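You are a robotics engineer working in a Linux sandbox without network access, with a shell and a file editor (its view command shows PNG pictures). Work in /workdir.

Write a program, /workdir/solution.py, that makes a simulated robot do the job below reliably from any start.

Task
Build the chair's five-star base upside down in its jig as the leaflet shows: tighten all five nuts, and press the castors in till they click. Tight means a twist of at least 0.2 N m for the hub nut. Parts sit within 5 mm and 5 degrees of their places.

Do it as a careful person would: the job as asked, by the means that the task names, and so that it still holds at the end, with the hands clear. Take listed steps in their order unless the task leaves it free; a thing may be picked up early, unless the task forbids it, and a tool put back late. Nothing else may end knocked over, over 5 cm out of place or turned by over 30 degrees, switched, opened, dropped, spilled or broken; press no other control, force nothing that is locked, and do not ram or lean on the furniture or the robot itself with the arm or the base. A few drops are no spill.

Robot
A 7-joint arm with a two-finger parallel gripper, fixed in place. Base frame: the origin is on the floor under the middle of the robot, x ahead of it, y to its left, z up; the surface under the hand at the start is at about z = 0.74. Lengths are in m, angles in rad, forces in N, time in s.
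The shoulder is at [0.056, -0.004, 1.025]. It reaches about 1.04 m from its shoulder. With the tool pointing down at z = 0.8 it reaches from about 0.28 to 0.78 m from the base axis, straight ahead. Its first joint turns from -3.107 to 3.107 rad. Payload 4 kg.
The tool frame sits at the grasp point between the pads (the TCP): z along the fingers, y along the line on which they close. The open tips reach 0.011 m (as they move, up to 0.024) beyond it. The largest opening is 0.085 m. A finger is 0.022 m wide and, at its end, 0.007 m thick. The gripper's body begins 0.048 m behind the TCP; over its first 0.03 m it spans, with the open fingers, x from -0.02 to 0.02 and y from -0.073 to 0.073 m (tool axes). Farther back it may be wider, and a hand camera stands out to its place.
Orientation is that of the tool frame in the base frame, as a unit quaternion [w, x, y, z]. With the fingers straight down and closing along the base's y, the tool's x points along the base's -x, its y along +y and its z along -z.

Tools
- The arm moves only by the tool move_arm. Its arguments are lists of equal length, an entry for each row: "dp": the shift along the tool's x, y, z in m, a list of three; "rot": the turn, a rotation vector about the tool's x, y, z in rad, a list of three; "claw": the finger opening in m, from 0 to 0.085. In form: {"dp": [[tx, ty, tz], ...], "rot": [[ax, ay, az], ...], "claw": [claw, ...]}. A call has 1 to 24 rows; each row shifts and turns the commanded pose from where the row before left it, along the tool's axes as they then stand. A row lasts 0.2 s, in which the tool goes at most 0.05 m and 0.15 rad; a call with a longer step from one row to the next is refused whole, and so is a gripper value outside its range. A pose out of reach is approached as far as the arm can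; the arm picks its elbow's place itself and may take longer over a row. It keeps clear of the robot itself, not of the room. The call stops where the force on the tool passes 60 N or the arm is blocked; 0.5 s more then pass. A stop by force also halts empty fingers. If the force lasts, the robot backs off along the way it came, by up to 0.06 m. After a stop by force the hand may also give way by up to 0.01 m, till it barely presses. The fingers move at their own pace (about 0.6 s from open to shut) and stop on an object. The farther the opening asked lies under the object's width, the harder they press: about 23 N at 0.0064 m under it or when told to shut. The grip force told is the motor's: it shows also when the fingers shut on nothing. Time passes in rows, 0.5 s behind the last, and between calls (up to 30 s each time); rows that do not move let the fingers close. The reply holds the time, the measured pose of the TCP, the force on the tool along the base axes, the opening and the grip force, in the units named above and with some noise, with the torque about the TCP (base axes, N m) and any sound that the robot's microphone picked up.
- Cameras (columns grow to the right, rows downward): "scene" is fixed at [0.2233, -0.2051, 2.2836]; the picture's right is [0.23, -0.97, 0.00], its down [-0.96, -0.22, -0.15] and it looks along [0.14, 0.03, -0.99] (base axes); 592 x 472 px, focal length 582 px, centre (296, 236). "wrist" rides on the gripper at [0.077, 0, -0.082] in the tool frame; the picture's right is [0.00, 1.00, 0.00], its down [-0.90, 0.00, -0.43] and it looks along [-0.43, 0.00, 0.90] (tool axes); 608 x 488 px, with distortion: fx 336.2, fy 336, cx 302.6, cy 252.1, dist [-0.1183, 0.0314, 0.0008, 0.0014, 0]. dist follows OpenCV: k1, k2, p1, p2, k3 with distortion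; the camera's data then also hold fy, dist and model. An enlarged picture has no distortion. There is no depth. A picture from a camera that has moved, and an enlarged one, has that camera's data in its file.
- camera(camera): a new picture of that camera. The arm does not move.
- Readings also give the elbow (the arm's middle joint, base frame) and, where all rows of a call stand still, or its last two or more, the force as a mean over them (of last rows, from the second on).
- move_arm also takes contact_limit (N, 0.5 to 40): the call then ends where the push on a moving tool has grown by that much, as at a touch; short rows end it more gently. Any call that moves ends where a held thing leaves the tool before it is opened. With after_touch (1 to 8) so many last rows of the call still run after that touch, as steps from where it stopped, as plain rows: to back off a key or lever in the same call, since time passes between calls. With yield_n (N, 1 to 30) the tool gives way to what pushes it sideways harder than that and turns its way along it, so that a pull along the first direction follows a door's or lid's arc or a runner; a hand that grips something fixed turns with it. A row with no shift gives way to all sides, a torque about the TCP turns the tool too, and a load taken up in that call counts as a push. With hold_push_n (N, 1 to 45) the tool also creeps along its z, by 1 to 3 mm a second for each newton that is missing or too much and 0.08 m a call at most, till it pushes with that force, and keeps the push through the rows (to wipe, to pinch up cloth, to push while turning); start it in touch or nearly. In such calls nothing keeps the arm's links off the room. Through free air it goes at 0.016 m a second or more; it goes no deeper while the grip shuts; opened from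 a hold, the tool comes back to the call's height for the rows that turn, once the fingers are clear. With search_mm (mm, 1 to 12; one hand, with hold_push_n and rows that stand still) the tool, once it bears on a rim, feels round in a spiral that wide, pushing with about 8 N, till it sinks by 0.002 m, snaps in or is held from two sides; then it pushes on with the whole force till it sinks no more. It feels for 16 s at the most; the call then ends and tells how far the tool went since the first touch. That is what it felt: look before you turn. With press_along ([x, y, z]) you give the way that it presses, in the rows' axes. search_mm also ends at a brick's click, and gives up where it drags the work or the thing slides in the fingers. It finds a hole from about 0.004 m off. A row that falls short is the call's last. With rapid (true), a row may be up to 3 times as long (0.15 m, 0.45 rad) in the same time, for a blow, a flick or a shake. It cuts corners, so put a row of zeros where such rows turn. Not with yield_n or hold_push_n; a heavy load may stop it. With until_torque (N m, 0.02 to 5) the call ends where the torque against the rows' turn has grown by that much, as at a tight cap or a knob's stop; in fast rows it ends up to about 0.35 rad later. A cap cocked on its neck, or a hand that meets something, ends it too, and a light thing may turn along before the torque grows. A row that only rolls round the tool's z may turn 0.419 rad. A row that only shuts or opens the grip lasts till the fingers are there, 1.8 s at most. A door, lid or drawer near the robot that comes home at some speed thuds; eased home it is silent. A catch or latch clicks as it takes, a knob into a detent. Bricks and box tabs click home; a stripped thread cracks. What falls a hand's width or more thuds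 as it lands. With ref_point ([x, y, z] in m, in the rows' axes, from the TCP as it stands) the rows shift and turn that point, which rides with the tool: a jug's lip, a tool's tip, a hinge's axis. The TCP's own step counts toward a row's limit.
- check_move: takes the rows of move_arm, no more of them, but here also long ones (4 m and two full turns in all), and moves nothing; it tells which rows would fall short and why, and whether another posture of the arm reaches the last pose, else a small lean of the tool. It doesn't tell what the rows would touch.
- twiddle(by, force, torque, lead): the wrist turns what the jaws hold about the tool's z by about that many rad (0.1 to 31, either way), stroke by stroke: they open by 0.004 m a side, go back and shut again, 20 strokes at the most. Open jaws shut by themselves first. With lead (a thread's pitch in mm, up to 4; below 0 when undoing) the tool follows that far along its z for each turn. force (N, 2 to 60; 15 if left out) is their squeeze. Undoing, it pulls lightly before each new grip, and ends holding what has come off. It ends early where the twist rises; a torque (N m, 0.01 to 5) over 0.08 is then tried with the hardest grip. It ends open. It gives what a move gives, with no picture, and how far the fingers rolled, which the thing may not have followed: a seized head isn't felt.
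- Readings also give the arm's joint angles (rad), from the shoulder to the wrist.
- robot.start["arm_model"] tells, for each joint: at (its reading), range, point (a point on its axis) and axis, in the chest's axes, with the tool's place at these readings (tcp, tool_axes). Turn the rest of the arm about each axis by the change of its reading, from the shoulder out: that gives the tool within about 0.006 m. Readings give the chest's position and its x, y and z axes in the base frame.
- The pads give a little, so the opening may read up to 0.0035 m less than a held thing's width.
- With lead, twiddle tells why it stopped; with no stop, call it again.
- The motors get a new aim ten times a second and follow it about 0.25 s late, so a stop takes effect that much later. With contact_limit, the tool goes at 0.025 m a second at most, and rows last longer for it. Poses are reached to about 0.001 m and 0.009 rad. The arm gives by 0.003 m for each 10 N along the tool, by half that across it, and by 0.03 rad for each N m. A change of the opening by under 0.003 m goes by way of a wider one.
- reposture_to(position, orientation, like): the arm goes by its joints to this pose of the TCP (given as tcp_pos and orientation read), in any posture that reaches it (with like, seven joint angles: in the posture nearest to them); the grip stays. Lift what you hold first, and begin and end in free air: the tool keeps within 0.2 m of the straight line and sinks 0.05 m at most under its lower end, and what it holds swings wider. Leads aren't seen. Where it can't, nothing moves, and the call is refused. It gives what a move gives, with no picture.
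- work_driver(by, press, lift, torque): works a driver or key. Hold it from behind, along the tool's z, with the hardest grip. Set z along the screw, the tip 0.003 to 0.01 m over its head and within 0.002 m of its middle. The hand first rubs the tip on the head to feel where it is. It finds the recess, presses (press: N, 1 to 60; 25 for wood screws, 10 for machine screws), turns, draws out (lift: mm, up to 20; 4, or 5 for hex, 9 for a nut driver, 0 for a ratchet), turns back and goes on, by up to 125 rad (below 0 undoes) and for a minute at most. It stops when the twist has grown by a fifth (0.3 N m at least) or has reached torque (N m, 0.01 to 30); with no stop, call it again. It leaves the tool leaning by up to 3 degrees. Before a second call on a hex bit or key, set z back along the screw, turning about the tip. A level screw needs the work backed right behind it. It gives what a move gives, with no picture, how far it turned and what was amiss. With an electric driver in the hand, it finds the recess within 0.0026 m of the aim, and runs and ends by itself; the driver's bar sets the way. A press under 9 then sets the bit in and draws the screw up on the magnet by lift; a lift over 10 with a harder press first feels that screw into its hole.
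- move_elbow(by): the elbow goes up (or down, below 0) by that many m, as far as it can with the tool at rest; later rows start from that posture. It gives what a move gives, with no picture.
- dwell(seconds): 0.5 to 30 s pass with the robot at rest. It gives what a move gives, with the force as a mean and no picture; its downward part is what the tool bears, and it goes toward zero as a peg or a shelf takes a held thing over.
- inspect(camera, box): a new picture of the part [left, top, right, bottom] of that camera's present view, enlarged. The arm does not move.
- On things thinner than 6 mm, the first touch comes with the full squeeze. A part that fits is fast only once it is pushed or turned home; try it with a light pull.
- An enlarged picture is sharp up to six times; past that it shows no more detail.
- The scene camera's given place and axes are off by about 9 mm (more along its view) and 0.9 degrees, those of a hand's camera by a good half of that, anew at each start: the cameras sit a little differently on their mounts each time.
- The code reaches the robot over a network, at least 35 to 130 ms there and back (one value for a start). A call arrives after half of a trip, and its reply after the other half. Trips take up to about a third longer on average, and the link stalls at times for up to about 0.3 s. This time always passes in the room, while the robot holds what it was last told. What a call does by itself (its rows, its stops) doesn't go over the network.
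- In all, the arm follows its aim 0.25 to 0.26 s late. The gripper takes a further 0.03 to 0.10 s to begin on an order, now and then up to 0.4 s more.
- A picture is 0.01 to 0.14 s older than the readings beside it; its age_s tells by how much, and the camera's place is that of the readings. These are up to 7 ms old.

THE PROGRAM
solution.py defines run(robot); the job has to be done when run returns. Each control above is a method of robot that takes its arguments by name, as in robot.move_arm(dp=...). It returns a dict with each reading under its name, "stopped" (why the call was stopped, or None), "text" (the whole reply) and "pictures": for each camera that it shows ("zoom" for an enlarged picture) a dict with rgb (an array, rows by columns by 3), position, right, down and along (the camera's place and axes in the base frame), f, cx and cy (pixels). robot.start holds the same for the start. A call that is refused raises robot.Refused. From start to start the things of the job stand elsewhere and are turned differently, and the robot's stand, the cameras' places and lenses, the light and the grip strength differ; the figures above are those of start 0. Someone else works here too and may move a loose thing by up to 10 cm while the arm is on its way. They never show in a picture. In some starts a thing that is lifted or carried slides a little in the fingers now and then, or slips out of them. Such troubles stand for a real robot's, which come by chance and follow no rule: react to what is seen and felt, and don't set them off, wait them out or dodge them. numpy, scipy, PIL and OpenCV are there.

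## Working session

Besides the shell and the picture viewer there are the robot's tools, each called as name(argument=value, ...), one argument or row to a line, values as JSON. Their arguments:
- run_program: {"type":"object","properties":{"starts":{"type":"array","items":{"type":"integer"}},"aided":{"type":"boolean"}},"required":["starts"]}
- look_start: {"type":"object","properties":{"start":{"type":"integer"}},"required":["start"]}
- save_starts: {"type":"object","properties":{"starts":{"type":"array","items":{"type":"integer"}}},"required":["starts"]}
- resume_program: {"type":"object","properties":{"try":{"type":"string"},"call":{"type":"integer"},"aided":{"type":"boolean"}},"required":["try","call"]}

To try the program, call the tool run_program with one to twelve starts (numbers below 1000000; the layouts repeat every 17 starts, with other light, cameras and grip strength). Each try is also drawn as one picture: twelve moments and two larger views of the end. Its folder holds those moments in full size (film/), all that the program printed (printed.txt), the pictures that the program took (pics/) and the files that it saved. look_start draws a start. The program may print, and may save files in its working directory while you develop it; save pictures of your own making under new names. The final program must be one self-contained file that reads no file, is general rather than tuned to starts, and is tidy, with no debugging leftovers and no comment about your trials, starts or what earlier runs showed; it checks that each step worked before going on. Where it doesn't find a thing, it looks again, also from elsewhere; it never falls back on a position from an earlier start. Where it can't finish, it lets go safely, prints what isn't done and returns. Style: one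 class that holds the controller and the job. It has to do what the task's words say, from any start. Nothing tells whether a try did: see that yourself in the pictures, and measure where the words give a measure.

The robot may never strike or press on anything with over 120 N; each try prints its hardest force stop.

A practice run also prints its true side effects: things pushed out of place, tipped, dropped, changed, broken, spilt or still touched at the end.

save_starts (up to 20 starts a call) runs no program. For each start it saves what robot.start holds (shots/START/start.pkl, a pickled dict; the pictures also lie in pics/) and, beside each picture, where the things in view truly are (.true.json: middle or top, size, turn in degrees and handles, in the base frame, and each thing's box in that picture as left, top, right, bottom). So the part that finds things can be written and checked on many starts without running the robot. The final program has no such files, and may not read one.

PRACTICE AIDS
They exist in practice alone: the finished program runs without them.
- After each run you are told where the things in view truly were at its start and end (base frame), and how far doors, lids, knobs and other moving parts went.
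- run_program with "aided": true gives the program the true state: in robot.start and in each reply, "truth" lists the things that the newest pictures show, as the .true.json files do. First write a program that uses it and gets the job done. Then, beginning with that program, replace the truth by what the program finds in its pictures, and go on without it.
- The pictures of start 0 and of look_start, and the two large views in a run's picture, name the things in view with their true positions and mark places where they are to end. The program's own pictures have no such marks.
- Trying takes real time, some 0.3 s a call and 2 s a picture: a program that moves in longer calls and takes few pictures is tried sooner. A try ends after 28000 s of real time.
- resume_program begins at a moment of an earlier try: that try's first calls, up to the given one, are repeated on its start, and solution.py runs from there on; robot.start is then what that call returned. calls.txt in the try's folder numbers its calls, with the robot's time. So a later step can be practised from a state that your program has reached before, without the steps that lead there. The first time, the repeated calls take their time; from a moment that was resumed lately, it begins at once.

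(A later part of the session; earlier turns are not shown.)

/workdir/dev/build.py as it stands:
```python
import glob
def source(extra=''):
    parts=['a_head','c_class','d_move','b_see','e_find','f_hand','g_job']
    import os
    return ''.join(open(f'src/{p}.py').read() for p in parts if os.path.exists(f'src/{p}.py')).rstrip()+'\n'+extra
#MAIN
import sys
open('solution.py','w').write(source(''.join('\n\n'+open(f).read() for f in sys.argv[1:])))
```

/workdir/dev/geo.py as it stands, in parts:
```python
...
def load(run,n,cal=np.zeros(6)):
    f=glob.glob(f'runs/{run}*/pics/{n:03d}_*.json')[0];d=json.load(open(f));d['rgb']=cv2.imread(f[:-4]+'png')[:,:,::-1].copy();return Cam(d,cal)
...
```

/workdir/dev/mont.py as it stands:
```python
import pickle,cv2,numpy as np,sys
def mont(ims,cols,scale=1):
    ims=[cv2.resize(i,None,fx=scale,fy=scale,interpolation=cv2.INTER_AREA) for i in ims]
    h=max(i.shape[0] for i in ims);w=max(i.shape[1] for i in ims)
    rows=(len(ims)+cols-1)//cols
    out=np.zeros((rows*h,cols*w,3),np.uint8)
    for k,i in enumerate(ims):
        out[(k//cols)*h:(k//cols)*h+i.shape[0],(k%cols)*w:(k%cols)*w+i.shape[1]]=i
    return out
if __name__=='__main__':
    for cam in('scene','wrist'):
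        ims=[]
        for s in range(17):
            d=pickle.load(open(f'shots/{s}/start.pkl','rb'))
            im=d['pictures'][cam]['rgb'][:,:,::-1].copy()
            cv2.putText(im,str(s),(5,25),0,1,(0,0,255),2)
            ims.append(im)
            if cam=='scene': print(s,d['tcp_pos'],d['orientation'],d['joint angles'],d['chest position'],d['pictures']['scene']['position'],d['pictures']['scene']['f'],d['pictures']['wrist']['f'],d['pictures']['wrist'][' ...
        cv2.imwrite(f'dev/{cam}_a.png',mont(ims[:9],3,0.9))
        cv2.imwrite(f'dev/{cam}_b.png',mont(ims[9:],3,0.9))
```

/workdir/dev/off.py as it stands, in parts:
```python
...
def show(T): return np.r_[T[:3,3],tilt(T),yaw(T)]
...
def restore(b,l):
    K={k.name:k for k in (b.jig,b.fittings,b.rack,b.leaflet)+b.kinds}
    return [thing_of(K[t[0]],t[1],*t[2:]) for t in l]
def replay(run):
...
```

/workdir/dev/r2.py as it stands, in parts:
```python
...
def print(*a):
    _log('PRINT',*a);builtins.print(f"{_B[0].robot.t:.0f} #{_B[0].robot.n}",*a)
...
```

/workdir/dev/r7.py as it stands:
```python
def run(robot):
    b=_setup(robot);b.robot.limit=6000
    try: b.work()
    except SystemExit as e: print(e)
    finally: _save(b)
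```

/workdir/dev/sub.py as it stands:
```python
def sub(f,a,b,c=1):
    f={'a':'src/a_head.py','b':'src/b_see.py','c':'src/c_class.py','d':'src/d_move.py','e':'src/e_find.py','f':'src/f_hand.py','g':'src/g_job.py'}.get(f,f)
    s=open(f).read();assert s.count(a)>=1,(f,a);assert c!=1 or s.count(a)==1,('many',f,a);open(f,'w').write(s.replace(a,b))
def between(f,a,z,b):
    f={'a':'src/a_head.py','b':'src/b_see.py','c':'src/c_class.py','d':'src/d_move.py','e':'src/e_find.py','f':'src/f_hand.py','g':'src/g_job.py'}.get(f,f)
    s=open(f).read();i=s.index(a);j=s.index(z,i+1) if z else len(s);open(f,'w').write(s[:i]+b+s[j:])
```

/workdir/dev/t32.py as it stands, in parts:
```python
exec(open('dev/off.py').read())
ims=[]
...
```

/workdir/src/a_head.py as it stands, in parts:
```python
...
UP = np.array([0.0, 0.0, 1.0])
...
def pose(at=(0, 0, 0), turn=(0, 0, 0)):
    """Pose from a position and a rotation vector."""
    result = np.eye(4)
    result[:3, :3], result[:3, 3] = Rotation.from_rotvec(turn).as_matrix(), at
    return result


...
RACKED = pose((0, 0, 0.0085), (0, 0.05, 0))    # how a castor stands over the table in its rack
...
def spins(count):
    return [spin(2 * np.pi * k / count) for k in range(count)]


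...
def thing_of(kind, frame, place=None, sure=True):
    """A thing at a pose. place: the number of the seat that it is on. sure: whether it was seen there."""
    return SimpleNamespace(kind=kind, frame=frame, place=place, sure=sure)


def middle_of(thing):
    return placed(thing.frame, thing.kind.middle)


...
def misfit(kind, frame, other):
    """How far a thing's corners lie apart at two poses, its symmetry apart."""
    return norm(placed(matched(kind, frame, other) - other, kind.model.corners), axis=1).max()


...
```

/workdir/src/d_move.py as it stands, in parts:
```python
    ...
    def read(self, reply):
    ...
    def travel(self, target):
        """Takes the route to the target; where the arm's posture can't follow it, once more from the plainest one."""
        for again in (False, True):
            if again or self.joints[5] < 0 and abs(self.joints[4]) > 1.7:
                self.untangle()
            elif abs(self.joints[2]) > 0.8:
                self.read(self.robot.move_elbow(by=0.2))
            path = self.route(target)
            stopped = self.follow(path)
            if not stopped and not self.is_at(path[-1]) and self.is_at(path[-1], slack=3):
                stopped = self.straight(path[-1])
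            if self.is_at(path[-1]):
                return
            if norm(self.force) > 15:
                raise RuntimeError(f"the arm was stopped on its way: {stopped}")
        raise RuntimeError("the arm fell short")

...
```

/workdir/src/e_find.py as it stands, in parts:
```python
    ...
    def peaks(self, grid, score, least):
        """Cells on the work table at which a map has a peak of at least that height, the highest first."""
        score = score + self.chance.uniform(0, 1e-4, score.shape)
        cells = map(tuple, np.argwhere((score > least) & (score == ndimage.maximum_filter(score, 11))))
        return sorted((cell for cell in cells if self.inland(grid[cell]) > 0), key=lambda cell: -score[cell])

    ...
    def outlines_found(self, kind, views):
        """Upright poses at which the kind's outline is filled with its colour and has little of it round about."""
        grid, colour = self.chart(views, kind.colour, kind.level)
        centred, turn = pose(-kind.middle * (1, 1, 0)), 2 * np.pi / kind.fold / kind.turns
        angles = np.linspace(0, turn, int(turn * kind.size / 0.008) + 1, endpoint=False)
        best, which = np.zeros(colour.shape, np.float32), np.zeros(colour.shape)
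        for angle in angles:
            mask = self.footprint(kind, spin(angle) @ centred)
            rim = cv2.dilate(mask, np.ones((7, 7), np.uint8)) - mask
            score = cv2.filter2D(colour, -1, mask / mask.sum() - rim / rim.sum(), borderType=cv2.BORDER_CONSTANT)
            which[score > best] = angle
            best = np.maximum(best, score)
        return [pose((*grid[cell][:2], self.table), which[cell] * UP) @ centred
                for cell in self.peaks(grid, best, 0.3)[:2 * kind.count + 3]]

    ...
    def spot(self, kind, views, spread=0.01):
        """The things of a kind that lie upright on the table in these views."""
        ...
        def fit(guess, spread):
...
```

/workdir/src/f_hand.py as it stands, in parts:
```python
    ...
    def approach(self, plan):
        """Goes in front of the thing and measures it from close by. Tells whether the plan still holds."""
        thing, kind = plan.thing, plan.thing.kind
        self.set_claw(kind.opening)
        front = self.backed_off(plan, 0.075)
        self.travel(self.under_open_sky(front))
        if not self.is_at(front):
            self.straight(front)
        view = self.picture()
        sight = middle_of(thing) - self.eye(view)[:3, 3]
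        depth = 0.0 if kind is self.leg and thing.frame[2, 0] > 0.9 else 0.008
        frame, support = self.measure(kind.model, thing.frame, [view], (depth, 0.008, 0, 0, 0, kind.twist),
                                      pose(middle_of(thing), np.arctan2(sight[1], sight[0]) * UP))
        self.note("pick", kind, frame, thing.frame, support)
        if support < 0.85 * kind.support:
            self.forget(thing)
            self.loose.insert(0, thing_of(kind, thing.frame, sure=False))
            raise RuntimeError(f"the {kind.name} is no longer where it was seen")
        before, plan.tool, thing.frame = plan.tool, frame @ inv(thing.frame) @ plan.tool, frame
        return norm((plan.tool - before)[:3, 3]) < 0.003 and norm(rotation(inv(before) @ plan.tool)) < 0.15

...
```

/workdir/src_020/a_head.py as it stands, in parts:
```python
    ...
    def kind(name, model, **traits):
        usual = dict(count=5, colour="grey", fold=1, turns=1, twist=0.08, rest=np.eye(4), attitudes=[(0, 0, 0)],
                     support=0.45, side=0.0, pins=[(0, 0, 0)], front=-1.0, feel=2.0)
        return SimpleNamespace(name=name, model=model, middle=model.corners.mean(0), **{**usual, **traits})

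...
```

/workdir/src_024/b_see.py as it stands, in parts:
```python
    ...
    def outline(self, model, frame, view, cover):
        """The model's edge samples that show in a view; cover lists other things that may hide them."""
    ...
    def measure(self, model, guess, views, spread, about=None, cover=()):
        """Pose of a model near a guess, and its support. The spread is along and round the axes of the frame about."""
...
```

```bash
cd /workdir; python3 - <<'E'
import pickle
for n in list(range(17))+list(range(20,40)):
    s=pickle.load(open(f'shots/{n}/start.pkl','rb'));print(n,n%17,s['tcp_pos'],s['orientation'],s['joint angles'],s['width'])
E
```

```text
0 0 [0.3372, -0.3124, 1.0574] [0.0, 0.0, 1.0, 0.0] [-0.848, 0.265, 0.0, 1.511, 0.0, 1.365, -2.293] 0.0851
1 1 [0.5346, -0.0966, 0.988] [0.0, 0.0, 1.0, 0.0] [0.272, 0.532, 0.771, 1.464, -0.377, 1.297, -2.608] 0.0852
2 2 [0.5497, 0.0545, 0.9935] [0.0, 0.0, 1.0, 0.0] [-0.424, 0.663, -0.974, 1.381, 0.545, 1.379, 2.592] 0.0854
3 3 [0.2776, -0.3665, 1.0492] [0.0, 0.0, 1.0, 0.0] [-1.04, 0.288, -0.002, 1.504, 0.0, 1.347, -2.103] 0.0852
4 4 [0.2701, 0.3409, 1.0564] [0.0, 0.0, 1.0, 0.0] [0.997, 0.225, -0.024, 1.567, 0.005, 1.349, 2.121] 0.0855
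5 5 [0.5321, -0.1101, 1.018] [0.0, 0.0, 1.0, 0.0] [0.225, 0.503, 0.749, 1.398, -0.342, 1.374, -2.615] 0.0851
6 6 [0.4516, -0.087, 1.0492] [0.0, 0.0, 1.0, 0.0] [0.229, 0.246, 0.583, 1.6, -0.138, 1.337, -2.77] 0.0853
7 7 [0.539, 0.0684, 1.0081] [0.0, 0.0, 1.0, 0.0] [-0.394, 0.62, -0.951, 1.381, 0.503, 1.393, 2.587] 0.0854
8 8 [0.4479, 0.1043, 1.0621] [0.0, 0.0, 1.0, 0.0] [-0.506, 0.428, -1.141, 1.524, 0.391, 1.44, 2.491] 0.0851
9 9 [0.3994, 0.1366, 1.0107] [0.001, 0.0, 1.0, 0.001] [-0.29, 0.274, -0.843, 1.759, 0.218, 1.204, 2.527] 0.0855
10 10 [0.4002, -0.252, 1.0153] [0.0, 0.0, 1.0, 0.0] [-0.379, 0.307, 0.353, 1.606, -0.11, 1.248, -2.389] 0.0854
11 11 [0.5067, -0.1966, 1.0126] [0.0, 0.0, 1.0, 0.0] [0.007, 0.503, 0.691, 1.398, -0.321, 1.354, -2.449] 0.0852
12 12 [0.5174, -0.1659, 1.0212] [0.0, 0.0, 1.0, 0.0] [0.096, 0.503, 0.733, 1.382, -0.333, 1.382, -2.505] 0.0853
13 13 [0.4225, 0.1813, 1.0637] [0.0, 0.0, 1.0, 0.0] [0.017, 0.286, -0.593, 1.518, 0.161, 1.388, 2.519] 0.0853
14 14 [0.4742, 0.3257, 1.024] [0.001, 0.0, 1.0, 0.001] [0.581, 0.548, -0.15, 1.192, 0.079, 1.405, 2.419] 0.0852
15 15 [0.4594, 0.0225, 1.0684] [0.0, 0.0, 1.0, 0.0] [-0.794, 0.721, -1.641, 1.51, 0.723, 1.662, 2.351] 0.0855
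16 16 [0.427, -0.1704, 1.0642] [0.0, 0.0, 1.0, 0.0] [-0.07, 0.237, 0.476, 1.548, -0.11, 1.382, -2.587] 0.0853
20 3 [0.4601, -0.0097, 1.0858] [0.0, 0.0, 1.0, 0.0] [2.211, -0.775, 1.344, 1.518, 0.77, 1.766, 2.375] 0.085
21 4 [0.2753, 0.3682, 1.0908] [0.0, 0.0, 1.0, 0.001] [1.047, 0.272, 0.014, 1.393, -0.003, 1.475, 2.107] 0.0851
22 5 [0.4404, 0.1323, 1.0609] [0.0, 0.0, 1.0, 0.0] [-0.417, 0.417, -1.107, 1.524, 0.375, 1.431, 2.435] 0.0853
23 6 [0.4367, 0.0607, 1.0639] [0.001, 0.0, 1.0, 0.0] [-0.707, 0.41, -1.248, 1.58, 0.393, 1.436, 2.571] 0.0851
24 7 [0.4597, -0.0126, 1.0178] [0.001, 0.001, 1.0, 0.0] [2.173, -0.754, 1.501, 1.691, 0.754, 1.529, 2.405] 0.0853
25 8 [0.4418, -0.3163, 1.0745] [0.0, 0.0, 1.0, 0.0] [-0.517, 0.45, 0.302, 1.196, -0.131, 1.513, -2.344] 0.085
26 9 [0.4652, -0.2812, 1.0676] [0.0, 0.0, 1.0, 0.0] [-0.304, 0.463, 0.517, 1.232, -0.223, 1.501, -2.351] 0.0853
27 10 [0.5246, -0.1419, 1.0184] [0.0, 0.0, 1.0, 0.0] [0.154, 0.504, 0.744, 1.393, -0.34, 1.375, -2.548] 0.0853
28 11 [0.4668, 0.241, 1.0616] [0.0, 0.0, 1.0, 0.0] [0.272, 0.428, -0.414, 1.302, 0.169, 1.447, 2.468] 0.0851
29 12 [0.4853, 0.2446, 1.0159] [0.0, 0.0, 1.0, 0.0] [0.244, 0.499, -0.452, 1.347, 0.216, 1.342, 2.443] 0.0851
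30 13 [0.4599, -0.2901, 1.0647] [0.001, 0.0, 1.0, -0.001] [-0.335, 0.461, 0.499, 1.239, -0.216, 1.491, -2.335] 0.0854
31 14 [0.5432, 0.0109, 0.9886] [0.0, 0.0, 1.0, 0.0] [-0.508, 0.627, -0.923, 1.426, 0.503, 1.335, 2.704] 0.085
32 15 [0.4745, -0.1839, 1.0046] [0.0, 0.0, 1.0, 0.0] [0.042, 0.424, 0.689, 1.538, -0.278, 1.278, -2.459] 0.0852
33 16 [0.4488, -0.1731, 1.0744] [0.0, 0.0, 1.0, 0.0] [0.093, 0.311, 0.721, 1.461, -0.206, 1.447, -2.512] 0.0852
34 0 [0.4657, -0.256, 1.0444] [0.001, 0.0, 1.0, 0.0] [-0.161, 0.454, 0.653, 1.351, -0.272, 1.424, -2.339] 0.0854
35 1 [0.3362, 0.2691, 1.0261] [0.0, 0.0, 1.0, 0.0] [0.667, 0.215, -0.127, 1.684, 0.028, 1.244, 2.342] 0.0855
36 2 [0.4948, -0.2239, 0.9869] [0.0, 0.0, 1.0, 0.0] [-0.112, 0.51, 0.588, 1.445, -0.288, 1.274, -2.416] 0.0852
37 3 [0.4504, -0.0919, 1.0639] [0.0, 0.0, 1.0, 0.0] [0.07, 0.225, 0.389, 1.557, -0.086, 1.377, -2.813] 0.0852
38 4 [0.4261, -0.0454, 1.0626] [0.001, -0.001, 1.0, 0.0] [-2.328, -0.709, -1.335, 1.62, -0.691, 1.684, -2.173] 0.0851
39 5 [0.5412, 0.032, 0.9868] [0.0, 0.0, 1.0, 0.0] [-0.593, 0.838, -1.356, 1.429, 0.815, 1.508, 2.412] 0.085
```

```bash
cd /workdir; export OMP_NUM_THREADS=1 OPENBLAS_NUM_THREADS=1
python3 - <<'E'
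exec(open('dev/sub.py').read())
sub('e',"for cell in self.peaks(grid, best, 0.3)[:2 * kind.count + 3]]","for cell in self.peaks(grid, best, 0.2)[:2 * kind.count + 3]]")
sub('f',"""        frame, support = self.measure(kind.model, thing.frame, [view], (depth, 0.008, 0, 0, 0, kind.twist),
                                      pose(middle_of(thing), np.arctan2(sight[1], sight[0]) * UP))
""","""        about = pose(middle_of(thing), np.arctan2(sight[1], sight[0]) * UP)
        fits = [self.measure(kind.model, about @ turn @ inv(about) @ thing.frame, [view],
                             (depth, 0.008, 0, 0, 0, kind.twist), about)
                for turn in spins(2 if kind is self.castor else 1)]
        frame, support = max(fits, key=lambda fit: len(self.outline(kind.model, fit[0], view, ())) * (fit[1] - 0.3))
""")
sub('f','''"""Goes in front of the thing and measures it from close by. Tells whether the plan still holds."""''','''"""Goes in front of the thing and measures it, a castor either way round. Tells whether the plan still holds."""''')
sub('d',"            if again or self.joints[5] < 0 and abs(self.joints[4]) > 1.7:","            if again or abs(self.joints[0]) > 2 or self.joints[5] < 0 and abs(self.joints[4]) > 1.7:")
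E
cat > dev/t33.py <<'E'
exec(open('dev/off.py').read())
for run in sys.argv[1:]:
    b,V,st=replay(run);old=b.fixed;b.fixed=old[:2];b.loose=[];b.built=[]
    views=V[0:5];t0=time.time()
    b.fixed+=b.spot(b.leaflet,views,.03);b.fixed+=b.spot(b.rack,views,.012)
    b.loose += [thing_of(b.castor, t.frame @ RACKED) for t in b.spot(b.racked, views+([V[11]] if run!='029_start11' else []))]
    for k in b.kinds[:-1]: b.loose+=b.spot(k,views)
    ref=restore(b,st['stock'])+old[2:]
    print(run,[t.kind.name for t in b.fixed[2:]],len(b.loose),[(t.kind.name,round(e*1000)) for t in b.loose+b.fixed[2:] if (e:=min([misfit(t.kind,t.frame,r.frame) for r in ref if r.kind is t.kind],default=1))>.003],round(time.time()-t0,1), 'max j0',max(abs(x[5][0]) for x in st['trace'][20:] if x[5]), show(b.fixed[-1].frame))
E
python3 dev/t33.py $(cd runs; ls -d 029_*)
```

```text
029_start11 ['leaflet', 'rack'] 17 [('rack', 1000)] 21.6 max j0 1.457 [ 0.3129 -0.3258  0.7402  0.      1.5709]
029_start12 ['leaflet', 'rack'] 17 [] 20.3 max j0 1.321 [ 0.3132 -0.5254  0.7404  0.      1.57  ]
029_start13 ['leaflet', 'rack'] 17 [] 21.5 max j0 1.316 [ 0.3113 -0.526   0.7402  0.      1.5683]
029_start14 ['leaflet', 'rack'] 17 [] 22.4 max j0 1.316 [ 0.3113 -0.5263  0.7397  0.      1.5713]
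029_start15 ['leaflet', 'rack'] 17 [] 22.6 max j0 1.285 [ 0.3131 -0.5268  0.7403  0.      1.574 ]
029_start16 ['leaflet', 'rack'] 17 [] 23.0 max j0 1.323 [ 0.3133 -0.5265  0.7402  0.      1.5703]
029_start17 ['leaflet', 'rack'] 17 [] 23.1 max j0 1.285 [ 0.3119 -0.5264  0.7401  0.      1.5692]
029_start18 ['leaflet', 'rack'] 17 [] 20.5 max j0 1.288 [ 0.3119 -0.5249  0.7403  0.      1.5668]
029_start19 ['leaflet', 'rack'] 17 [] 25.2 max j0 1.063 [ 0.3123 -0.3255  0.7403  0.      1.5697]
029_start20 ['leaflet', 'rack'] 17 [] 24.4 max j0 1.314 [ 0.3121 -0.5244  0.74    0.      1.568 ]
```

```bash
cd /workdir; for d in runs/029_*; do echo $d twiddle-torque $(grep " twiddle " $d/log.txt | grep -c torque) snaps $(grep -c "heard.*snap" $d/log.txt) pulls $(grep -c " pull " $d/log.txt) search $(grep -c SEARCH $d/log.txt) crack $(grep -c crack $d/log.txt) thud $(grep -c thud $d/log.txt); done; grep " twiddle " runs/029_start12/log.txt | cut -c1-330 | head -6; grep -h heard runs/029_*/log.txt | sed 's/.*heard //; s/ stopped.*//' | sort | uniq -c
export OMP_NUM_THREADS=1 OPENBLAS_NUM_THREADS=1; python3 dev/build.py dev/r2.py dev/r7.py && python3 -c "import solution" && echo built
```

```text
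runs/029_start11 twiddle-torque 5 snaps 5 pulls 0 search 1 crack 0 thud 0
runs/029_start12 twiddle-torque 5 snaps 5 pulls 0 search 1 crack 0 thud 0
runs/029_start13 twiddle-torque 5 snaps 5 pulls 0 search 2 crack 0 thud 0
runs/029_start14 twiddle-torque 5 snaps 5 pulls 0 search 0 crack 0 thud 0
runs/029_start15 twiddle-torque 5 snaps 5 pulls 0 search 0 crack 0 thud 0
runs/029_start16 twiddle-torque 5 snaps 5 pulls 0 search 1 crack 0 thud 0
runs/029_start17 twiddle-torque 5 snaps 5 pulls 0 search 0 crack 0 thud 0
runs/029_start18 twiddle-torque 5 snaps 5 pulls 0 search 1 crack 0 thud 0
runs/029_start19 twiddle-torque 5 snaps 5 pulls 0 search 0 crack 0 thud 0
runs/029_start20 twiddle-torque 5 snaps 5 pulls 0 search 1 crack 0 thud 0
  574.7 #320 twiddle nut    d [-1.4  1.  24.3] r [-1.505 -2.755  0.022] (15.882, None) w 0.0388 
  649.6 #326 twiddle nut    d [-1.2  0.6 23.1] r [1.498 2.749 0.011] (31.59, None) w 0.0388 
  702.9 #334 twiddle nut    d [-0.8  0.5 21. ] r [ 2.24  -2.198 -0.015] (38.083, 'the twist at the wrist rose to the torque asked for') w 0.0390 
  862.0 #406 twiddle nut    d [-2.5  0.9 24.8] r [ 2.85  -1.288  0.006] (16.232, None) w 0.0387 
  937.3 #412 twiddle nut    d [-1.6  1.  21.5] r [ 2.855 -1.291  0.006] (31.939999999999998, None) w 0.0385 
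  982.9 #422 twiddle nut    d [-1.2  0.9 20. ] r [3.099 0.451 0.009] (37.543, 'the twist at the wrist rose to the torque asked for') w 0.0393 
     17 None
     50 snap
built
```

run_program(
  starts=[21,22,23,24,25,26,27,28,29,30,31,38],
)

```text
start 21: the program ran to its end; ended at 2332 s after 953 calls; force stops 0; side effects: none; picture: runs/031_start21/film.png
truly, at the start (base frame, m): base hub middle [0.813, -0.327, 0.769], turned -53.0 degrees; clamp plate middle [0.528, -0.405, 0.751], turned -91.0 degrees; chair leg middle [0.39, 0.55, 0.759], turned 84.0 degrees; chair leg middle [0.467, 0.484, 0.759], turned 86.0 degrees; chair leg middle [0.551, 0.479, 0.759], turned 87.0 degrees; chair leg middle [0.615, 0.481, 0.759], turned 86.0 degrees; chair leg middle [0.708, 0.535, 0.759], turned 91.0 degrees; hub nut middle [0.378, 0.282, 0.747], turned -100.0 degrees; twin castor middle [0.33, -0.167, 0.791], turned -5.0 degrees; hub nut middle [0.359, 0.194, 0.747], turned -120.0 degrees; twin castor middle [0.33, -0.245, 0.791], turned 0.0 degrees; hub nut middle [0.307, 0.23, 0.747], turned -129.0 degrees; twin castor middle [0.33, -0.323, 0.791], turned 5.0 degrees; hub nut middle [0.272, 0.335, 0.747], turned -96.0 degrees; twin castor middle [0.33, -0.407, 0.791], turned -5.0 degrees; hub nut middle [0.362, 0.399, 0.747], turned -80.0 degrees
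truly, at the end (base frame, m): base hub middle [0.567, 0.049, 0.782], turned -90.0 degrees; clamp plate middle [0.572, 0.042, 0.803], turned -18.0 degrees; chair leg middle [0.523, -0.111, 0.779], turned -108.0 degrees; chair leg middle [0.406, 0.05, 0.779], turned -180.0 degrees; chair leg middle [0.522, 0.208, 0.779], turned 108.0 degrees; chair leg middle [0.711, -0.049, 0.779], turned -36.0 degrees; chair leg middle [0.711, 0.147, 0.779], turned 36.0 degrees; hub nut middle [0.509, 0.049, 0.805], turned -151.0 degrees; twin castor middle [0.288, 0.05, 0.821], turned -180.0 degrees; hub nut middle [0.554, 0.112, 0.805], turned -168.0 degrees; twin castor middle [0.487, -0.223, 0.821], turned -108.0 degrees; hub nut middle [0.554, -0.013, 0.805], turned -176.0 degrees; twin castor middle [0.485, 0.32, 0.821], turned 108.0 degrees; hub nut middle [0.628, 0.011, 0.805], turned 165.0 degrees; twin castor middle [0.806, -0.118, 0.821], turned -36.0 degrees; hub nut middle [0.628, 0.088, 0.805], turned -154.0 degrees
116 #42 hub: the hub slipped out of the fingers
2332 #953 The base is built.

start 22: the program ran to its end; ended at 2198 s after 873 calls; force stops 0; side effects: none; picture: runs/031_start22/film.png
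truly, at the start (base frame, m): base hub middle [0.771, -0.504, 0.769], turned -58.0 degrees; clamp plate middle [0.513, -0.626, 0.751], turned -85.0 degrees; chair leg middle [0.356, 0.315, 0.759], turned 89.0 degrees; chair leg middle [0.414, 0.314, 0.759], turned 90.0 degrees; chair leg middle [0.529, 0.279, 0.759], turned 84.0 degrees; chair leg middle [0.619, 0.259, 0.759], turned 91.0 degrees; chair leg middle [0.704, 0.281, 0.759], turned 88.0 degrees; hub nut middle [0.3, -0.059, 0.747], turned -70.0 degrees; twin castor middle [0.33, -0.367, 0.791], turned -5.0 degrees; hub nut middle [0.373, -0.023, 0.747], turned -90.0 degrees; twin castor middle [0.33, -0.445, 0.791], turned 0.0 degrees; hub nut middle [0.377, 0.164, 0.747], turned -124.0 degrees; twin castor middle [0.33, -0.523, 0.791], turned 5.0 degrees; hub nut middle [0.279, 0.059, 0.747], turned -111.0 degrees; twin castor middle [0.33, -0.607, 0.791], turned -5.0 degrees; hub nut middle [0.281, 0.124, 0.747], turned -111.0 degrees
truly, at the end (base frame, m): base hub middle [0.581, -0.155, 0.782], turned 54.0 degrees; clamp plate middle [0.572, -0.158, 0.803], turned -18.0 degrees; chair leg middle [0.407, -0.151, 0.779], turned -180.0 degrees; chair leg middle [0.523, 0.008, 0.779], turned 109.0 degrees; chair leg middle [0.523, -0.311, 0.779], turned -108.0 degrees; chair leg middle [0.71, -0.052, 0.779], turned 36.0 degrees; chair leg middle [0.711, -0.248, 0.779], turned -36.0 degrees; hub nut middle [0.555, -0.088, 0.805], turned -92.0 degrees; twin castor middle [0.289, -0.152, 0.821], turned -179.0 degrees; hub nut middle [0.509, -0.15, 0.805], turned -122.0 degrees; twin castor middle [0.485, 0.12, 0.821], turned 109.0 degrees; hub nut middle [0.628, -0.112, 0.805], turned 157.0 degrees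; twin castor middle [0.487, -0.423, 0.821], turned -108.0 degrees; hub nut middle [0.554, -0.213, 0.805], turned -174.0 degrees; twin castor middle [0.806, 0.018, 0.821], turned 37.0 degrees; hub nut middle [0.628, -0.189, 0.805], turned -155.0 degrees
2198 #873 The base is built.

start 23: the program ran to its end; ended at 2183 s after 881 calls; force stops 0; side effects: none; picture: runs/031_start23/film.png
truly, at the start (base frame, m): base hub middle [0.781, -0.45, 0.769], turned -66.0 degrees; clamp plate middle [0.52, -0.483, 0.751], turned -75.0 degrees; chair leg middle [0.36, 0.404, 0.759], turned 88.0 degrees; chair leg middle [0.444, 0.373, 0.759], turned 100.0 degrees; chair leg middle [0.53, 0.393, 0.759], turned 84.0 degrees; chair leg middle [0.611, 0.305, 0.759], turned 80.0 degrees; chair leg middle [0.807, 0.378, 0.759], turned 63.0 degrees; hub nut middle [0.373, 0.142, 0.747], turned -89.0 degrees; twin castor middle [0.33, -0.267, 0.791], turned -5.0 degrees; hub nut middle [0.356, 0.071, 0.747], turned -78.0 degrees; twin castor middle [0.33, -0.345, 0.791], turned 0.0 degrees; hub nut middle [0.278, 0.106, 0.747], turned -91.0 degrees; twin castor middle [0.33, -0.423, 0.791], turned 5.0 degrees; hub nut middle [0.346, 0.241, 0.747], turned -100.0 degrees; twin castor middle [0.33, -0.507, 0.791], turned -5.0 degrees; hub nut middle [0.294, 0.198, 0.747], turned -94.0 degrees
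truly, at the end (base frame, m): base hub middle [0.581, -0.055, 0.782], turned 53.0 degrees; clamp plate middle [0.572, -0.058, 0.803], turned -19.0 degrees; chair leg middle [0.406, -0.049, 0.779], turned -180.0 degrees; chair leg middle [0.524, 0.111, 0.779], turned 108.0 degrees; chair leg middle [0.522, -0.21, 0.779], turned -108.0 degrees; chair leg middle [0.711, 0.047, 0.779], turned 36.0 degrees; chair leg middle [0.71, -0.151, 0.779], turned -36.0 degrees; hub nut middle [0.509, -0.049, 0.805], turned -121.0 degrees; twin castor middle [0.288, -0.049, 0.821], turned 180.0 degrees; hub nut middle [0.555, 0.013, 0.805], turned -107.0 degrees; twin castor middle [0.487, 0.223, 0.821], turned 108.0 degrees; hub nut middle [0.553, -0.112, 0.805], turned -162.0 degrees; twin castor middle [0.486, -0.323, 0.821], turned -108.0 degrees; hub nut middle [0.629, -0.012, 0.805], turned -146.0 degrees; twin castor middle [0.806, 0.117, 0.821], turned 37.0 degrees; hub nut middle [0.628, -0.09, 0.805], turned -166.0 degrees
1541 #586 nut: the fingers closed to 0.000 m and not on the nut
2183 #881 The base is built.

start 24: the program ran to its end; ended at 2519 s after 1072 calls; force stops 0; side effects: none; picture: runs/031_start24/film.png
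truly, at the start (base frame, m): base hub middle [0.705, -0.451, 0.769], turned -87.0 degrees; clamp plate middle [0.499, -0.644, 0.751], turned -92.0 degrees; chair leg middle [0.393, 0.304, 0.759], turned 86.0 degrees; chair leg middle [0.459, 0.306, 0.759], turned 96.0 degrees; chair leg middle [0.535, 0.326, 0.759], turned 99.0 degrees; chair leg middle [0.626, 0.316, 0.759], turned 86.0 degrees; chair leg middle [0.695, 0.317, 0.759], turned 91.0 degrees; hub nut middle [0.379, 0.083, 0.747], turned -114.0 degrees; twin castor middle [0.33, -0.367, 0.791], turned -5.0 degrees; hub nut middle [0.422, -0.077, 0.747], turned -68.0 degrees; twin castor middle [0.33, -0.445, 0.791], turned 0.0 degrees; hub nut middle [0.382, -0.026, 0.747], turned -59.0 degrees; twin castor middle [0.33, -0.523, 0.791], turned 5.0 degrees; hub nut middle [0.399, 0.033, 0.747], turned -71.0 degrees; twin castor middle [0.33, -0.607, 0.791], turned -5.0 degrees; hub nut middle [0.314, 0.183, 0.747], turned -126.0 degrees
truly, at the end (base frame, m): base hub middle [0.567, -0.15, 0.782], turned -90.0 degrees; clamp plate middle [0.566, -0.15, 0.803], turned -90.0 degrees; chair leg middle [0.406, -0.15, 0.779], turned -180.0 degrees; chair leg middle [0.522, 0.01, 0.779], turned 108.0 degrees; chair leg middle [0.523, -0.31, 0.779], turned -108.0 degrees; chair leg middle [0.71, -0.052, 0.779], turned 36.0 degrees; chair leg middle [0.71, -0.248, 0.779], turned -36.0 degrees; hub nut middle [0.628, -0.189, 0.805], turned -178.0 degrees; twin castor middle [0.288, -0.15, 0.821], turned -179.0 degrees; hub nut middle [0.628, -0.111, 0.805], turned -135.0 degrees; twin castor middle [0.486, 0.123, 0.821], turned 108.0 degrees; hub nut middle [0.554, -0.087, 0.805], turned -109.0 degrees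; twin castor middle [0.486, -0.422, 0.821], turned -109.0 degrees; hub nut middle [0.508, -0.15, 0.805], turned -120.0 degrees; twin castor middle [0.806, 0.017, 0.821], turned 36.0 degrees; hub nut middle [0.554, -0.213, 0.805], turned 155.0 degrees
172 #85 leg: the leg is no longer where it was seen
2184 #887 castor: the castor did not click in
2380 #998 castor: the castor did not click in
2519 #1072 The base is built.

start 25: the program ran to its end; ended at 2034 s after 751 calls; force stops 0; side effects: none; picture: runs/031_start25/film.png
truly, at the start (base frame, m): base hub middle [0.736, -0.555, 0.769], turned -108.0 degrees; clamp plate middle [0.485, -0.566, 0.751], turned -91.0 degrees; chair leg middle [0.38, 0.2, 0.759], turned 79.0 degrees; chair leg middle [0.466, 0.278, 0.759], turned 93.0 degrees; chair leg middle [0.552, 0.343, 0.759], turned 87.0 degrees; chair leg middle [0.621, 0.269, 0.759], turned 96.0 degrees; chair leg middle [0.681, 0.325, 0.759], turned 92.0 degrees; hub nut middle [0.407, 0.033, 0.747], turned -117.0 degrees; twin castor middle [0.33, -0.367, 0.791], turned -5.0 degrees; hub nut middle [0.334, 0.033, 0.747], turned -72.0 degrees; twin castor middle [0.33, -0.445, 0.791], turned 0.0 degrees; hub nut middle [0.283, 0.096, 0.747], turned -84.0 degrees; twin castor middle [0.33, -0.523, 0.791], turned 5.0 degrees; hub nut middle [0.272, 0.151, 0.747], turned -82.0 degrees; twin castor middle [0.33, -0.607, 0.791], turned -5.0 degrees; hub nut middle [0.277, 0.227, 0.747], turned -100.0 degrees
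truly, at the end (base frame, m): base hub middle [0.572, -0.158, 0.782], turned -18.0 degrees; clamp plate middle [0.567, -0.15, 0.803], turned -90.0 degrees; chair leg middle [0.407, -0.149, 0.779], turned 179.0 degrees; chair leg middle [0.523, 0.01, 0.779], turned 108.0 degrees; chair leg middle [0.523, -0.31, 0.779], turned -108.0 degrees; chair leg middle [0.711, -0.051, 0.779], turned 36.0 degrees; chair leg middle [0.71, -0.249, 0.779], turned -36.0 degrees; hub nut middle [0.628, -0.112, 0.805], turned 180.0 degrees; twin castor middle [0.806, 0.019, 0.821], turned 34.0 degrees; hub nut middle [0.628, -0.189, 0.805], turned -102.0 degrees; twin castor middle [0.289, -0.148, 0.821], turned 180.0 degrees; hub nut middle [0.554, -0.213, 0.805], turned 170.0 degrees; twin castor middle [0.487, 0.123, 0.821], turned 108.0 degrees; hub nut middle [0.554, -0.088, 0.805], turned -112.0 degrees; twin castor middle [0.486, -0.422, 0.821], turned -108.0 degrees; hub nut middle [0.509, -0.15, 0.805], turned 125.0 degrees
2034 #751 The base is built.

start 26: the program ran to its end; ended at 2337 s after 935 calls; force stops 0; side effects: none; picture: runs/031_start26/film.png
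truly, at the start (base frame, m): base hub middle [0.772, -0.503, 0.769], turned -117.0 degrees; clamp plate middle [0.501, -0.559, 0.751], turned -66.0 degrees; chair leg middle [0.369, 0.224, 0.759], turned 85.0 degrees; chair leg middle [0.468, 0.284, 0.759], turned 93.0 degrees; chair leg middle [0.539, 0.33, 0.759], turned 97.0 degrees; chair leg middle [0.618, 0.193, 0.759], turned 85.0 degrees; chair leg middle [0.735, 0.178, 0.759], turned 85.0 degrees; hub nut middle [0.409, 0.051, 0.747], turned -76.0 degrees; twin castor middle [0.33, -0.367, 0.791], turned -5.0 degrees; hub nut middle [0.387, -0.021, 0.747], turned -57.0 degrees; twin castor middle [0.33, -0.445, 0.791], turned 0.0 degrees; hub nut middle [0.279, 0.089, 0.747], turned -93.0 degrees; twin castor middle [0.33, -0.523, 0.791], turned 5.0 degrees; hub nut middle [0.28, 0.045, 0.747], turned -101.0 degrees; twin castor middle [0.33, -0.607, 0.791], turned -5.0 degrees; hub nut middle [0.312, 0.257, 0.747], turned -87.0 degrees
truly, at the end (base frame, m): base hub middle [0.573, -0.157, 0.782], turned -18.0 degrees; clamp plate middle [0.573, -0.157, 0.803], turned -18.0 degrees; chair leg middle [0.408, -0.15, 0.779], turned 180.0 degrees; chair leg middle [0.524, 0.011, 0.779], turned 108.0 degrees; chair leg middle [0.523, -0.31, 0.779], turned -108.0 degrees; chair leg middle [0.711, -0.052, 0.779], turned 36.0 degrees; chair leg middle [0.71, -0.248, 0.779], turned -36.0 degrees; hub nut middle [0.51, -0.15, 0.805], turned -145.0 degrees; twin castor middle [0.289, -0.149, 0.821], turned 179.0 degrees; hub nut middle [0.629, -0.189, 0.805], turned -76.0 degrees; twin castor middle [0.487, 0.123, 0.821], turned 108.0 degrees; hub nut middle [0.555, -0.087, 0.805], turned -137.0 degrees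; twin castor middle [0.486, -0.422, 0.821], turned -107.0 degrees; hub nut middle [0.555, -0.213, 0.805], turned -146.0 degrees; twin castor middle [0.807, 0.017, 0.821], turned 36.0 degrees; hub nut middle [0.629, -0.111, 0.805], turned 159.0 degrees
210 #110 leg: the leg is no longer where it was seen
284 #136 leg: the leg slipped out of the fingers
2337 #935 The base is built.

start 27: the program ran to its end; ended at 2334 s after 954 calls; force stops 0; side effects: none; picture: runs/031_start27/film.png
truly, at the start (base frame, m): base hub middle [0.715, -0.514, 0.769], turned -75.0 degrees; clamp plate middle [0.486, -0.645, 0.751], turned -102.0 degrees; chair leg middle [0.39, 0.307, 0.759], turned 86.0 degrees; chair leg middle [0.472, 0.272, 0.759], turned 90.0 degrees; chair leg middle [0.555, 0.312, 0.759], turned 90.0 degrees; chair leg middle [0.609, 0.261, 0.759], turned 90.0 degrees; chair leg middle [0.76, 0.173, 0.759], turned 68.0 degrees; hub nut middle [0.422, 0.096, 0.747], turned -76.0 degrees; twin castor middle [0.33, -0.367, 0.791], turned -5.0 degrees; hub nut middle [0.374, 0.146, 0.747], turned -74.0 degrees; twin castor middle [0.33, -0.445, 0.791], turned 0.0 degrees; hub nut middle [0.306, 0.035, 0.747], turned -109.0 degrees; twin castor middle [0.33, -0.523, 0.791], turned 5.0 degrees; hub nut middle [0.297, 0.114, 0.747], turned -91.0 degrees; twin castor middle [0.33, -0.607, 0.791], turned -5.0 degrees; hub nut middle [0.316, 0.174, 0.747], turned -75.0 degrees
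truly, at the end (base frame, m): base hub middle [0.573, -0.144, 0.782], turned -163.0 degrees; clamp plate middle [0.568, -0.15, 0.803], turned -90.0 degrees; chair leg middle [0.407, -0.15, 0.779], turned -180.0 degrees; chair leg middle [0.523, 0.009, 0.779], turned 108.0 degrees; chair leg middle [0.521, -0.31, 0.779], turned -108.0 degrees; chair leg middle [0.71, -0.052, 0.779], turned 37.0 degrees; chair leg middle [0.71, -0.25, 0.779], turned -36.0 degrees; hub nut middle [0.629, -0.112, 0.805], turned -142.0 degrees; twin castor middle [0.288, -0.151, 0.821], turned -179.0 degrees; hub nut middle [0.509, -0.15, 0.805], turned -152.0 degrees; twin castor middle [0.484, -0.423, 0.821], turned -108.0 degrees; hub nut middle [0.554, -0.213, 0.805], turned -147.0 degrees; twin castor middle [0.805, 0.019, 0.821], turned 36.0 degrees; hub nut middle [0.555, -0.088, 0.805], turned -127.0 degrees; twin castor middle [0.806, -0.319, 0.821], turned -36.0 degrees; hub nut middle [0.628, -0.19, 0.805], turned -137.0 degrees
1783 #646 castor: the castor slipped out of the fingers
2060 #797 castor: the castor did not click in
2334 #954 The base is built.

start 28: the program ran to its end; ended at 2151 s after 807 calls; force stops 0; side effects: none; picture: runs/031_start28/film.png
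truly, at the start (base frame, m): base hub middle [0.818, -0.33, 0.769], turned -112.0 degrees; clamp plate middle [0.543, -0.444, 0.751], turned -82.0 degrees; chair leg middle [0.372, 0.499, 0.759], turned 100.0 degrees; chair leg middle [0.449, 0.54, 0.759], turned 93.0 degrees; chair leg middle [0.515, 0.53, 0.759], turned 91.0 degrees; chair leg middle [0.595, 0.501, 0.759], turned 101.0 degrees; chair leg middle [0.762, 0.442, 0.759], turned 114.0 degrees; hub nut middle [0.39, 0.212, 0.747], turned -125.0 degrees; hub nut middle [0.442, 0.15, 0.747], turned -86.0 degrees; twin castor middle [0.33, -0.245, 0.791], turned 0.0 degrees; hub nut middle [0.304, 0.173, 0.747], turned -123.0 degrees; twin castor middle [0.33, -0.323, 0.791], turned 5.0 degrees; hub nut middle [0.285, 0.321, 0.747], turned -57.0 degrees; twin castor middle [0.33, -0.407, 0.791], turned -5.0 degrees; hub nut middle [0.388, 0.297, 0.747], turned -63.0 degrees; twin castor middle [0.33, -0.485, 0.791], turned 0.0 degrees
truly, at the end (base frame, m): base hub middle [0.573, 0.057, 0.782], turned -163.0 degrees; clamp plate middle [0.573, 0.044, 0.803], turned -19.0 degrees; chair leg middle [0.408, 0.051, 0.779], turned -180.0 degrees; chair leg middle [0.524, -0.11, 0.779], turned -108.0 degrees; chair leg middle [0.523, 0.209, 0.779], turned 109.0 degrees; chair leg middle [0.711, -0.048, 0.779], turned -36.0 degrees; chair leg middle [0.711, 0.149, 0.779], turned 36.0 degrees; hub nut middle [0.629, 0.011, 0.805], turned 164.0 degrees; twin castor middle [0.29, 0.05, 0.821], turned -179.0 degrees; hub nut middle [0.51, 0.051, 0.805], turned -137.0 degrees; twin castor middle [0.488, -0.223, 0.821], turned -108.0 degrees; hub nut middle [0.555, -0.012, 0.805], turned -175.0 degrees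; twin castor middle [0.485, 0.321, 0.821], turned 109.0 degrees; hub nut middle [0.556, 0.113, 0.805], turned -112.0 degrees; twin castor middle [0.807, -0.117, 0.821], turned -36.0 degrees; hub nut middle [0.629, 0.089, 0.805], turned -132.0 degrees
1038 #432 nut: the nut slipped out of the fingers
2151 #807 The base is built.

start 29: the program ran to its end; ended at 2336 s after 981 calls; force stops 0; side effects: none; picture: runs/031_start29/film.png
truly, at the start (base frame, m): base hub middle [0.77, -0.51, 0.769], turned -72.0 degrees; clamp plate middle [0.525, -0.564, 0.751], turned -85.0 degrees; chair leg middle [0.383, 0.337, 0.759], turned 99.0 degrees; chair leg middle [0.461, 0.309, 0.759], turned 85.0 degrees; chair leg middle [0.526, 0.347, 0.759], turned 87.0 degrees; chair leg middle [0.618, 0.179, 0.759], turned 87.0 degrees; chair leg middle [0.685, 0.204, 0.759], turned 87.0 degrees; hub nut middle [0.381, -0.036, 0.747], turned -74.0 degrees; twin castor middle [0.33, -0.367, 0.791], turned -5.0 degrees; hub nut middle [0.427, 0.134, 0.747], turned -60.0 degrees; twin castor middle [0.33, -0.445, 0.791], turned 0.0 degrees; hub nut middle [0.328, -0.049, 0.747], turned -69.0 degrees; twin castor middle [0.33, -0.523, 0.791], turned 5.0 degrees; hub nut middle [0.34, 0.067, 0.747], turned -96.0 degrees; twin castor middle [0.33, -0.607, 0.791], turned -5.0 degrees; hub nut middle [0.289, 0.081, 0.747], turned -55.0 degrees
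truly, at the end (base frame, m): base hub middle [0.573, -0.143, 0.782], turned -163.0 degrees; clamp plate middle [0.574, -0.157, 0.803], turned -18.0 degrees; chair leg middle [0.407, -0.15, 0.779], turned 180.0 degrees; chair leg middle [0.524, 0.009, 0.779], turned 108.0 degrees; chair leg middle [0.522, -0.309, 0.779], turned -108.0 degrees; chair leg middle [0.712, -0.052, 0.779], turned 36.0 degrees; chair leg middle [0.711, -0.25, 0.779], turned -36.0 degrees; hub nut middle [0.51, -0.15, 0.805], turned -124.0 degrees; twin castor middle [0.289, -0.149, 0.821], turned 180.0 degrees; hub nut middle [0.629, -0.112, 0.805], turned -118.0 degrees; twin castor middle [0.486, 0.121, 0.821], turned 109.0 degrees; hub nut middle [0.556, -0.087, 0.805], turned -109.0 degrees; twin castor middle [0.485, -0.421, 0.821], turned -109.0 degrees; hub nut middle [0.629, -0.19, 0.805], turned -131.0 degrees; twin castor middle [0.808, 0.018, 0.821], turned 37.0 degrees; hub nut middle [0.555, -0.213, 0.805], turned -132.0 degrees
2336 #981 The base is built.

start 30: the program ran to its end; ended at 2222 s after 851 calls; force stops 0; side effects: none; picture: runs/031_start30/film.png
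truly, at the start (base frame, m): base hub middle [0.73, -0.559, 0.769], turned -58.0 degrees; clamp plate middle [0.485, -0.597, 0.751], turned -106.0 degrees; chair leg middle [0.383, 0.335, 0.759], turned 81.0 degrees; chair leg middle [0.474, 0.335, 0.759], turned 90.0 degrees; chair leg middle [0.544, 0.309, 0.759], turned 84.0 degrees; chair leg middle [0.606, 0.327, 0.759], turned 89.0 degrees; chair leg middle [0.692, 0.165, 0.759], turned 106.0 degrees; hub nut middle [0.385, -0.079, 0.747], turned -86.0 degrees; twin castor middle [0.33, -0.367, 0.791], turned -5.0 degrees; hub nut middle [0.354, 0.068, 0.747], turned -91.0 degrees; twin castor middle [0.33, -0.445, 0.791], turned 0.0 degrees; hub nut middle [0.401, 0.15, 0.747], turned -100.0 degrees; twin castor middle [0.33, -0.523, 0.791], turned 5.0 degrees; hub nut middle [0.401, 0.064, 0.747], turned -81.0 degrees; twin castor middle [0.33, -0.607, 0.791], turned -5.0 degrees; hub nut middle [0.3, 0.206, 0.747], turned -71.0 degrees
truly, at the end (base frame, m): base hub middle [0.581, -0.154, 0.782], turned 54.0 degrees; clamp plate middle [0.568, -0.15, 0.803], turned -90.0 degrees; chair leg middle [0.408, -0.151, 0.779], turned -180.0 degrees; chair leg middle [0.523, 0.011, 0.779], turned 108.0 degrees; chair leg middle [0.522, -0.309, 0.779], turned -108.0 degrees; chair leg middle [0.712, -0.051, 0.779], turned 36.0 degrees; chair leg middle [0.711, -0.249, 0.779], turned -36.0 degrees; hub nut middle [0.628, -0.189, 0.805], turned -117.0 degrees; twin castor middle [0.29, -0.151, 0.821], turned -179.0 degrees; hub nut middle [0.554, -0.213, 0.805], turned -153.0 degrees; twin castor middle [0.486, 0.123, 0.821], turned 108.0 degrees; hub nut middle [0.629, -0.112, 0.805], turned -173.0 degrees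; twin castor middle [0.485, -0.421, 0.821], turned -108.0 degrees; hub nut middle [0.509, -0.15, 0.805], turned -123.0 degrees; twin castor middle [0.807, 0.019, 0.821], turned 36.0 degrees; hub nut middle [0.555, -0.087, 0.805], turned -139.0 degrees
342 #188 leg: the fingers closed to 0.000 m and not on the leg
2222 #851 The base is built.

start 31: the program ran to its end; ended at 2124 s after 806 calls; force stops 0; side effects: none; picture: runs/031_start31/film.png
truly, at the start (base frame, m): base hub middle [0.748, -0.491, 0.769], turned -73.0 degrees; clamp plate middle [0.479, -0.637, 0.751], turned -83.0 degrees; chair leg middle [0.388, 0.305, 0.759], turned 90.0 degrees; chair leg middle [0.442, 0.26, 0.759], turned 88.0 degrees; chair leg middle [0.544, 0.338, 0.759], turned 88.0 degrees; chair leg middle [0.608, 0.222, 0.759], turned 87.0 degrees; chair leg middle [0.694, 0.326, 0.759], turned 101.0 degrees; hub nut middle [0.327, -0.06, 0.747], turned -112.0 degrees; twin castor middle [0.33, -0.367, 0.791], turned -5.0 degrees; hub nut middle [0.381, 0.02, 0.747], turned -71.0 degrees; twin castor middle [0.33, -0.445, 0.791], turned 0.0 degrees; hub nut middle [0.365, 0.153, 0.747], turned -77.0 degrees; twin castor middle [0.33, -0.523, 0.791], turned 5.0 degrees; hub nut middle [0.438, 0.035, 0.747], turned -118.0 degrees; twin castor middle [0.33, -0.607, 0.791], turned -5.0 degrees; hub nut middle [0.293, 0.136, 0.747], turned -83.0 degrees
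truly, at the end (base frame, m): base hub middle [0.572, -0.143, 0.782], turned -162.0 degrees; clamp plate middle [0.572, -0.157, 0.803], turned -18.0 degrees; chair leg middle [0.408, -0.15, 0.779], turned 180.0 degrees; chair leg middle [0.524, 0.009, 0.779], turned 108.0 degrees; chair leg middle [0.522, -0.31, 0.779], turned -108.0 degrees; chair leg middle [0.711, -0.051, 0.779], turned 36.0 degrees; chair leg middle [0.711, -0.249, 0.779], turned -36.0 degrees; hub nut middle [0.554, -0.088, 0.805], turned -137.0 degrees; twin castor middle [0.289, -0.149, 0.821], turned 180.0 degrees; hub nut middle [0.628, -0.189, 0.805], turned -95.0 degrees; twin castor middle [0.488, 0.122, 0.821], turned 108.0 degrees; hub nut middle [0.509, -0.15, 0.805], turned -151.0 degrees; twin castor middle [0.486, -0.423, 0.821], turned -108.0 degrees; hub nut middle [0.628, -0.112, 0.805], turned -146.0 degrees; twin castor middle [0.807, 0.018, 0.821], turned 36.0 degrees; hub nut middle [0.554, -0.213, 0.805], turned -147.0 degrees
333 #182 leg: the leg is no longer where it was seen
2124 #806 The base is built.

start 38: the program ran to its end; ended at 2363 s after 873 calls; force stops 0; side effects: none; picture: runs/031_start38/film.png
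truly, at the start (base frame, m): base hub middle [0.813, -0.327, 0.769], turned -53.0 degrees; clamp plate middle [0.528, -0.405, 0.751], turned -91.0 degrees; chair leg middle [0.39, 0.55, 0.759], turned 84.0 degrees; chair leg middle [0.467, 0.484, 0.759], turned 86.0 degrees; chair leg middle [0.551, 0.479, 0.759], turned 87.0 degrees; chair leg middle [0.615, 0.481, 0.759], turned 86.0 degrees; chair leg middle [0.708, 0.535, 0.759], turned 91.0 degrees; hub nut middle [0.378, 0.282, 0.747], turned -100.0 degrees; twin castor middle [0.33, -0.167, 0.791], turned -5.0 degrees; hub nut middle [0.359, 0.194, 0.747], turned -120.0 degrees; twin castor middle [0.33, -0.245, 0.791], turned 0.0 degrees; hub nut middle [0.307, 0.23, 0.747], turned -129.0 degrees; twin castor middle [0.33, -0.323, 0.791], turned 5.0 degrees; hub nut middle [0.272, 0.335, 0.747], turned -96.0 degrees; twin castor middle [0.33, -0.407, 0.791], turned -5.0 degrees; hub nut middle [0.362, 0.399, 0.747], turned -80.0 degrees
truly, at the end (base frame, m): base hub middle [0.567, 0.05, 0.782], turned -91.0 degrees; clamp plate middle [0.573, 0.043, 0.803], turned -19.0 degrees; chair leg middle [0.523, -0.11, 0.779], turned -108.0 degrees; chair leg middle [0.406, 0.05, 0.779], turned -180.0 degrees; chair leg middle [0.523, 0.209, 0.779], turned 108.0 degrees; chair leg middle [0.71, -0.049, 0.779], turned -36.0 degrees; chair leg middle [0.71, 0.149, 0.779], turned 37.0 degrees; hub nut middle [0.509, 0.05, 0.805], turned -153.0 degrees; twin castor middle [0.288, 0.05, 0.821], turned 179.0 degrees; hub nut middle [0.555, 0.112, 0.805], turned -168.0 degrees; twin castor middle [0.487, -0.223, 0.821], turned -108.0 degrees; hub nut middle [0.554, -0.013, 0.805], turned -176.0 degrees; twin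 castor middle [0.485, 0.321, 0.821], turned 109.0 degrees; hub nut middle [0.628, 0.01, 0.805], turned 168.0 degrees; twin castor middle [0.806, -0.118, 0.821], turned -35.0 degrees; hub nut middle [0.629, 0.088, 0.805], turned -149.0 degrees
4 #3 a change of posture was refused: it found no way there; nothing moved
299 #156 leg: the leg is no longer where it was seen
375 #183 leg: the leg slipped out of the fingers
520 #260 leg: the leg slipped out of the fingers
2363 #873 The base is built.
```

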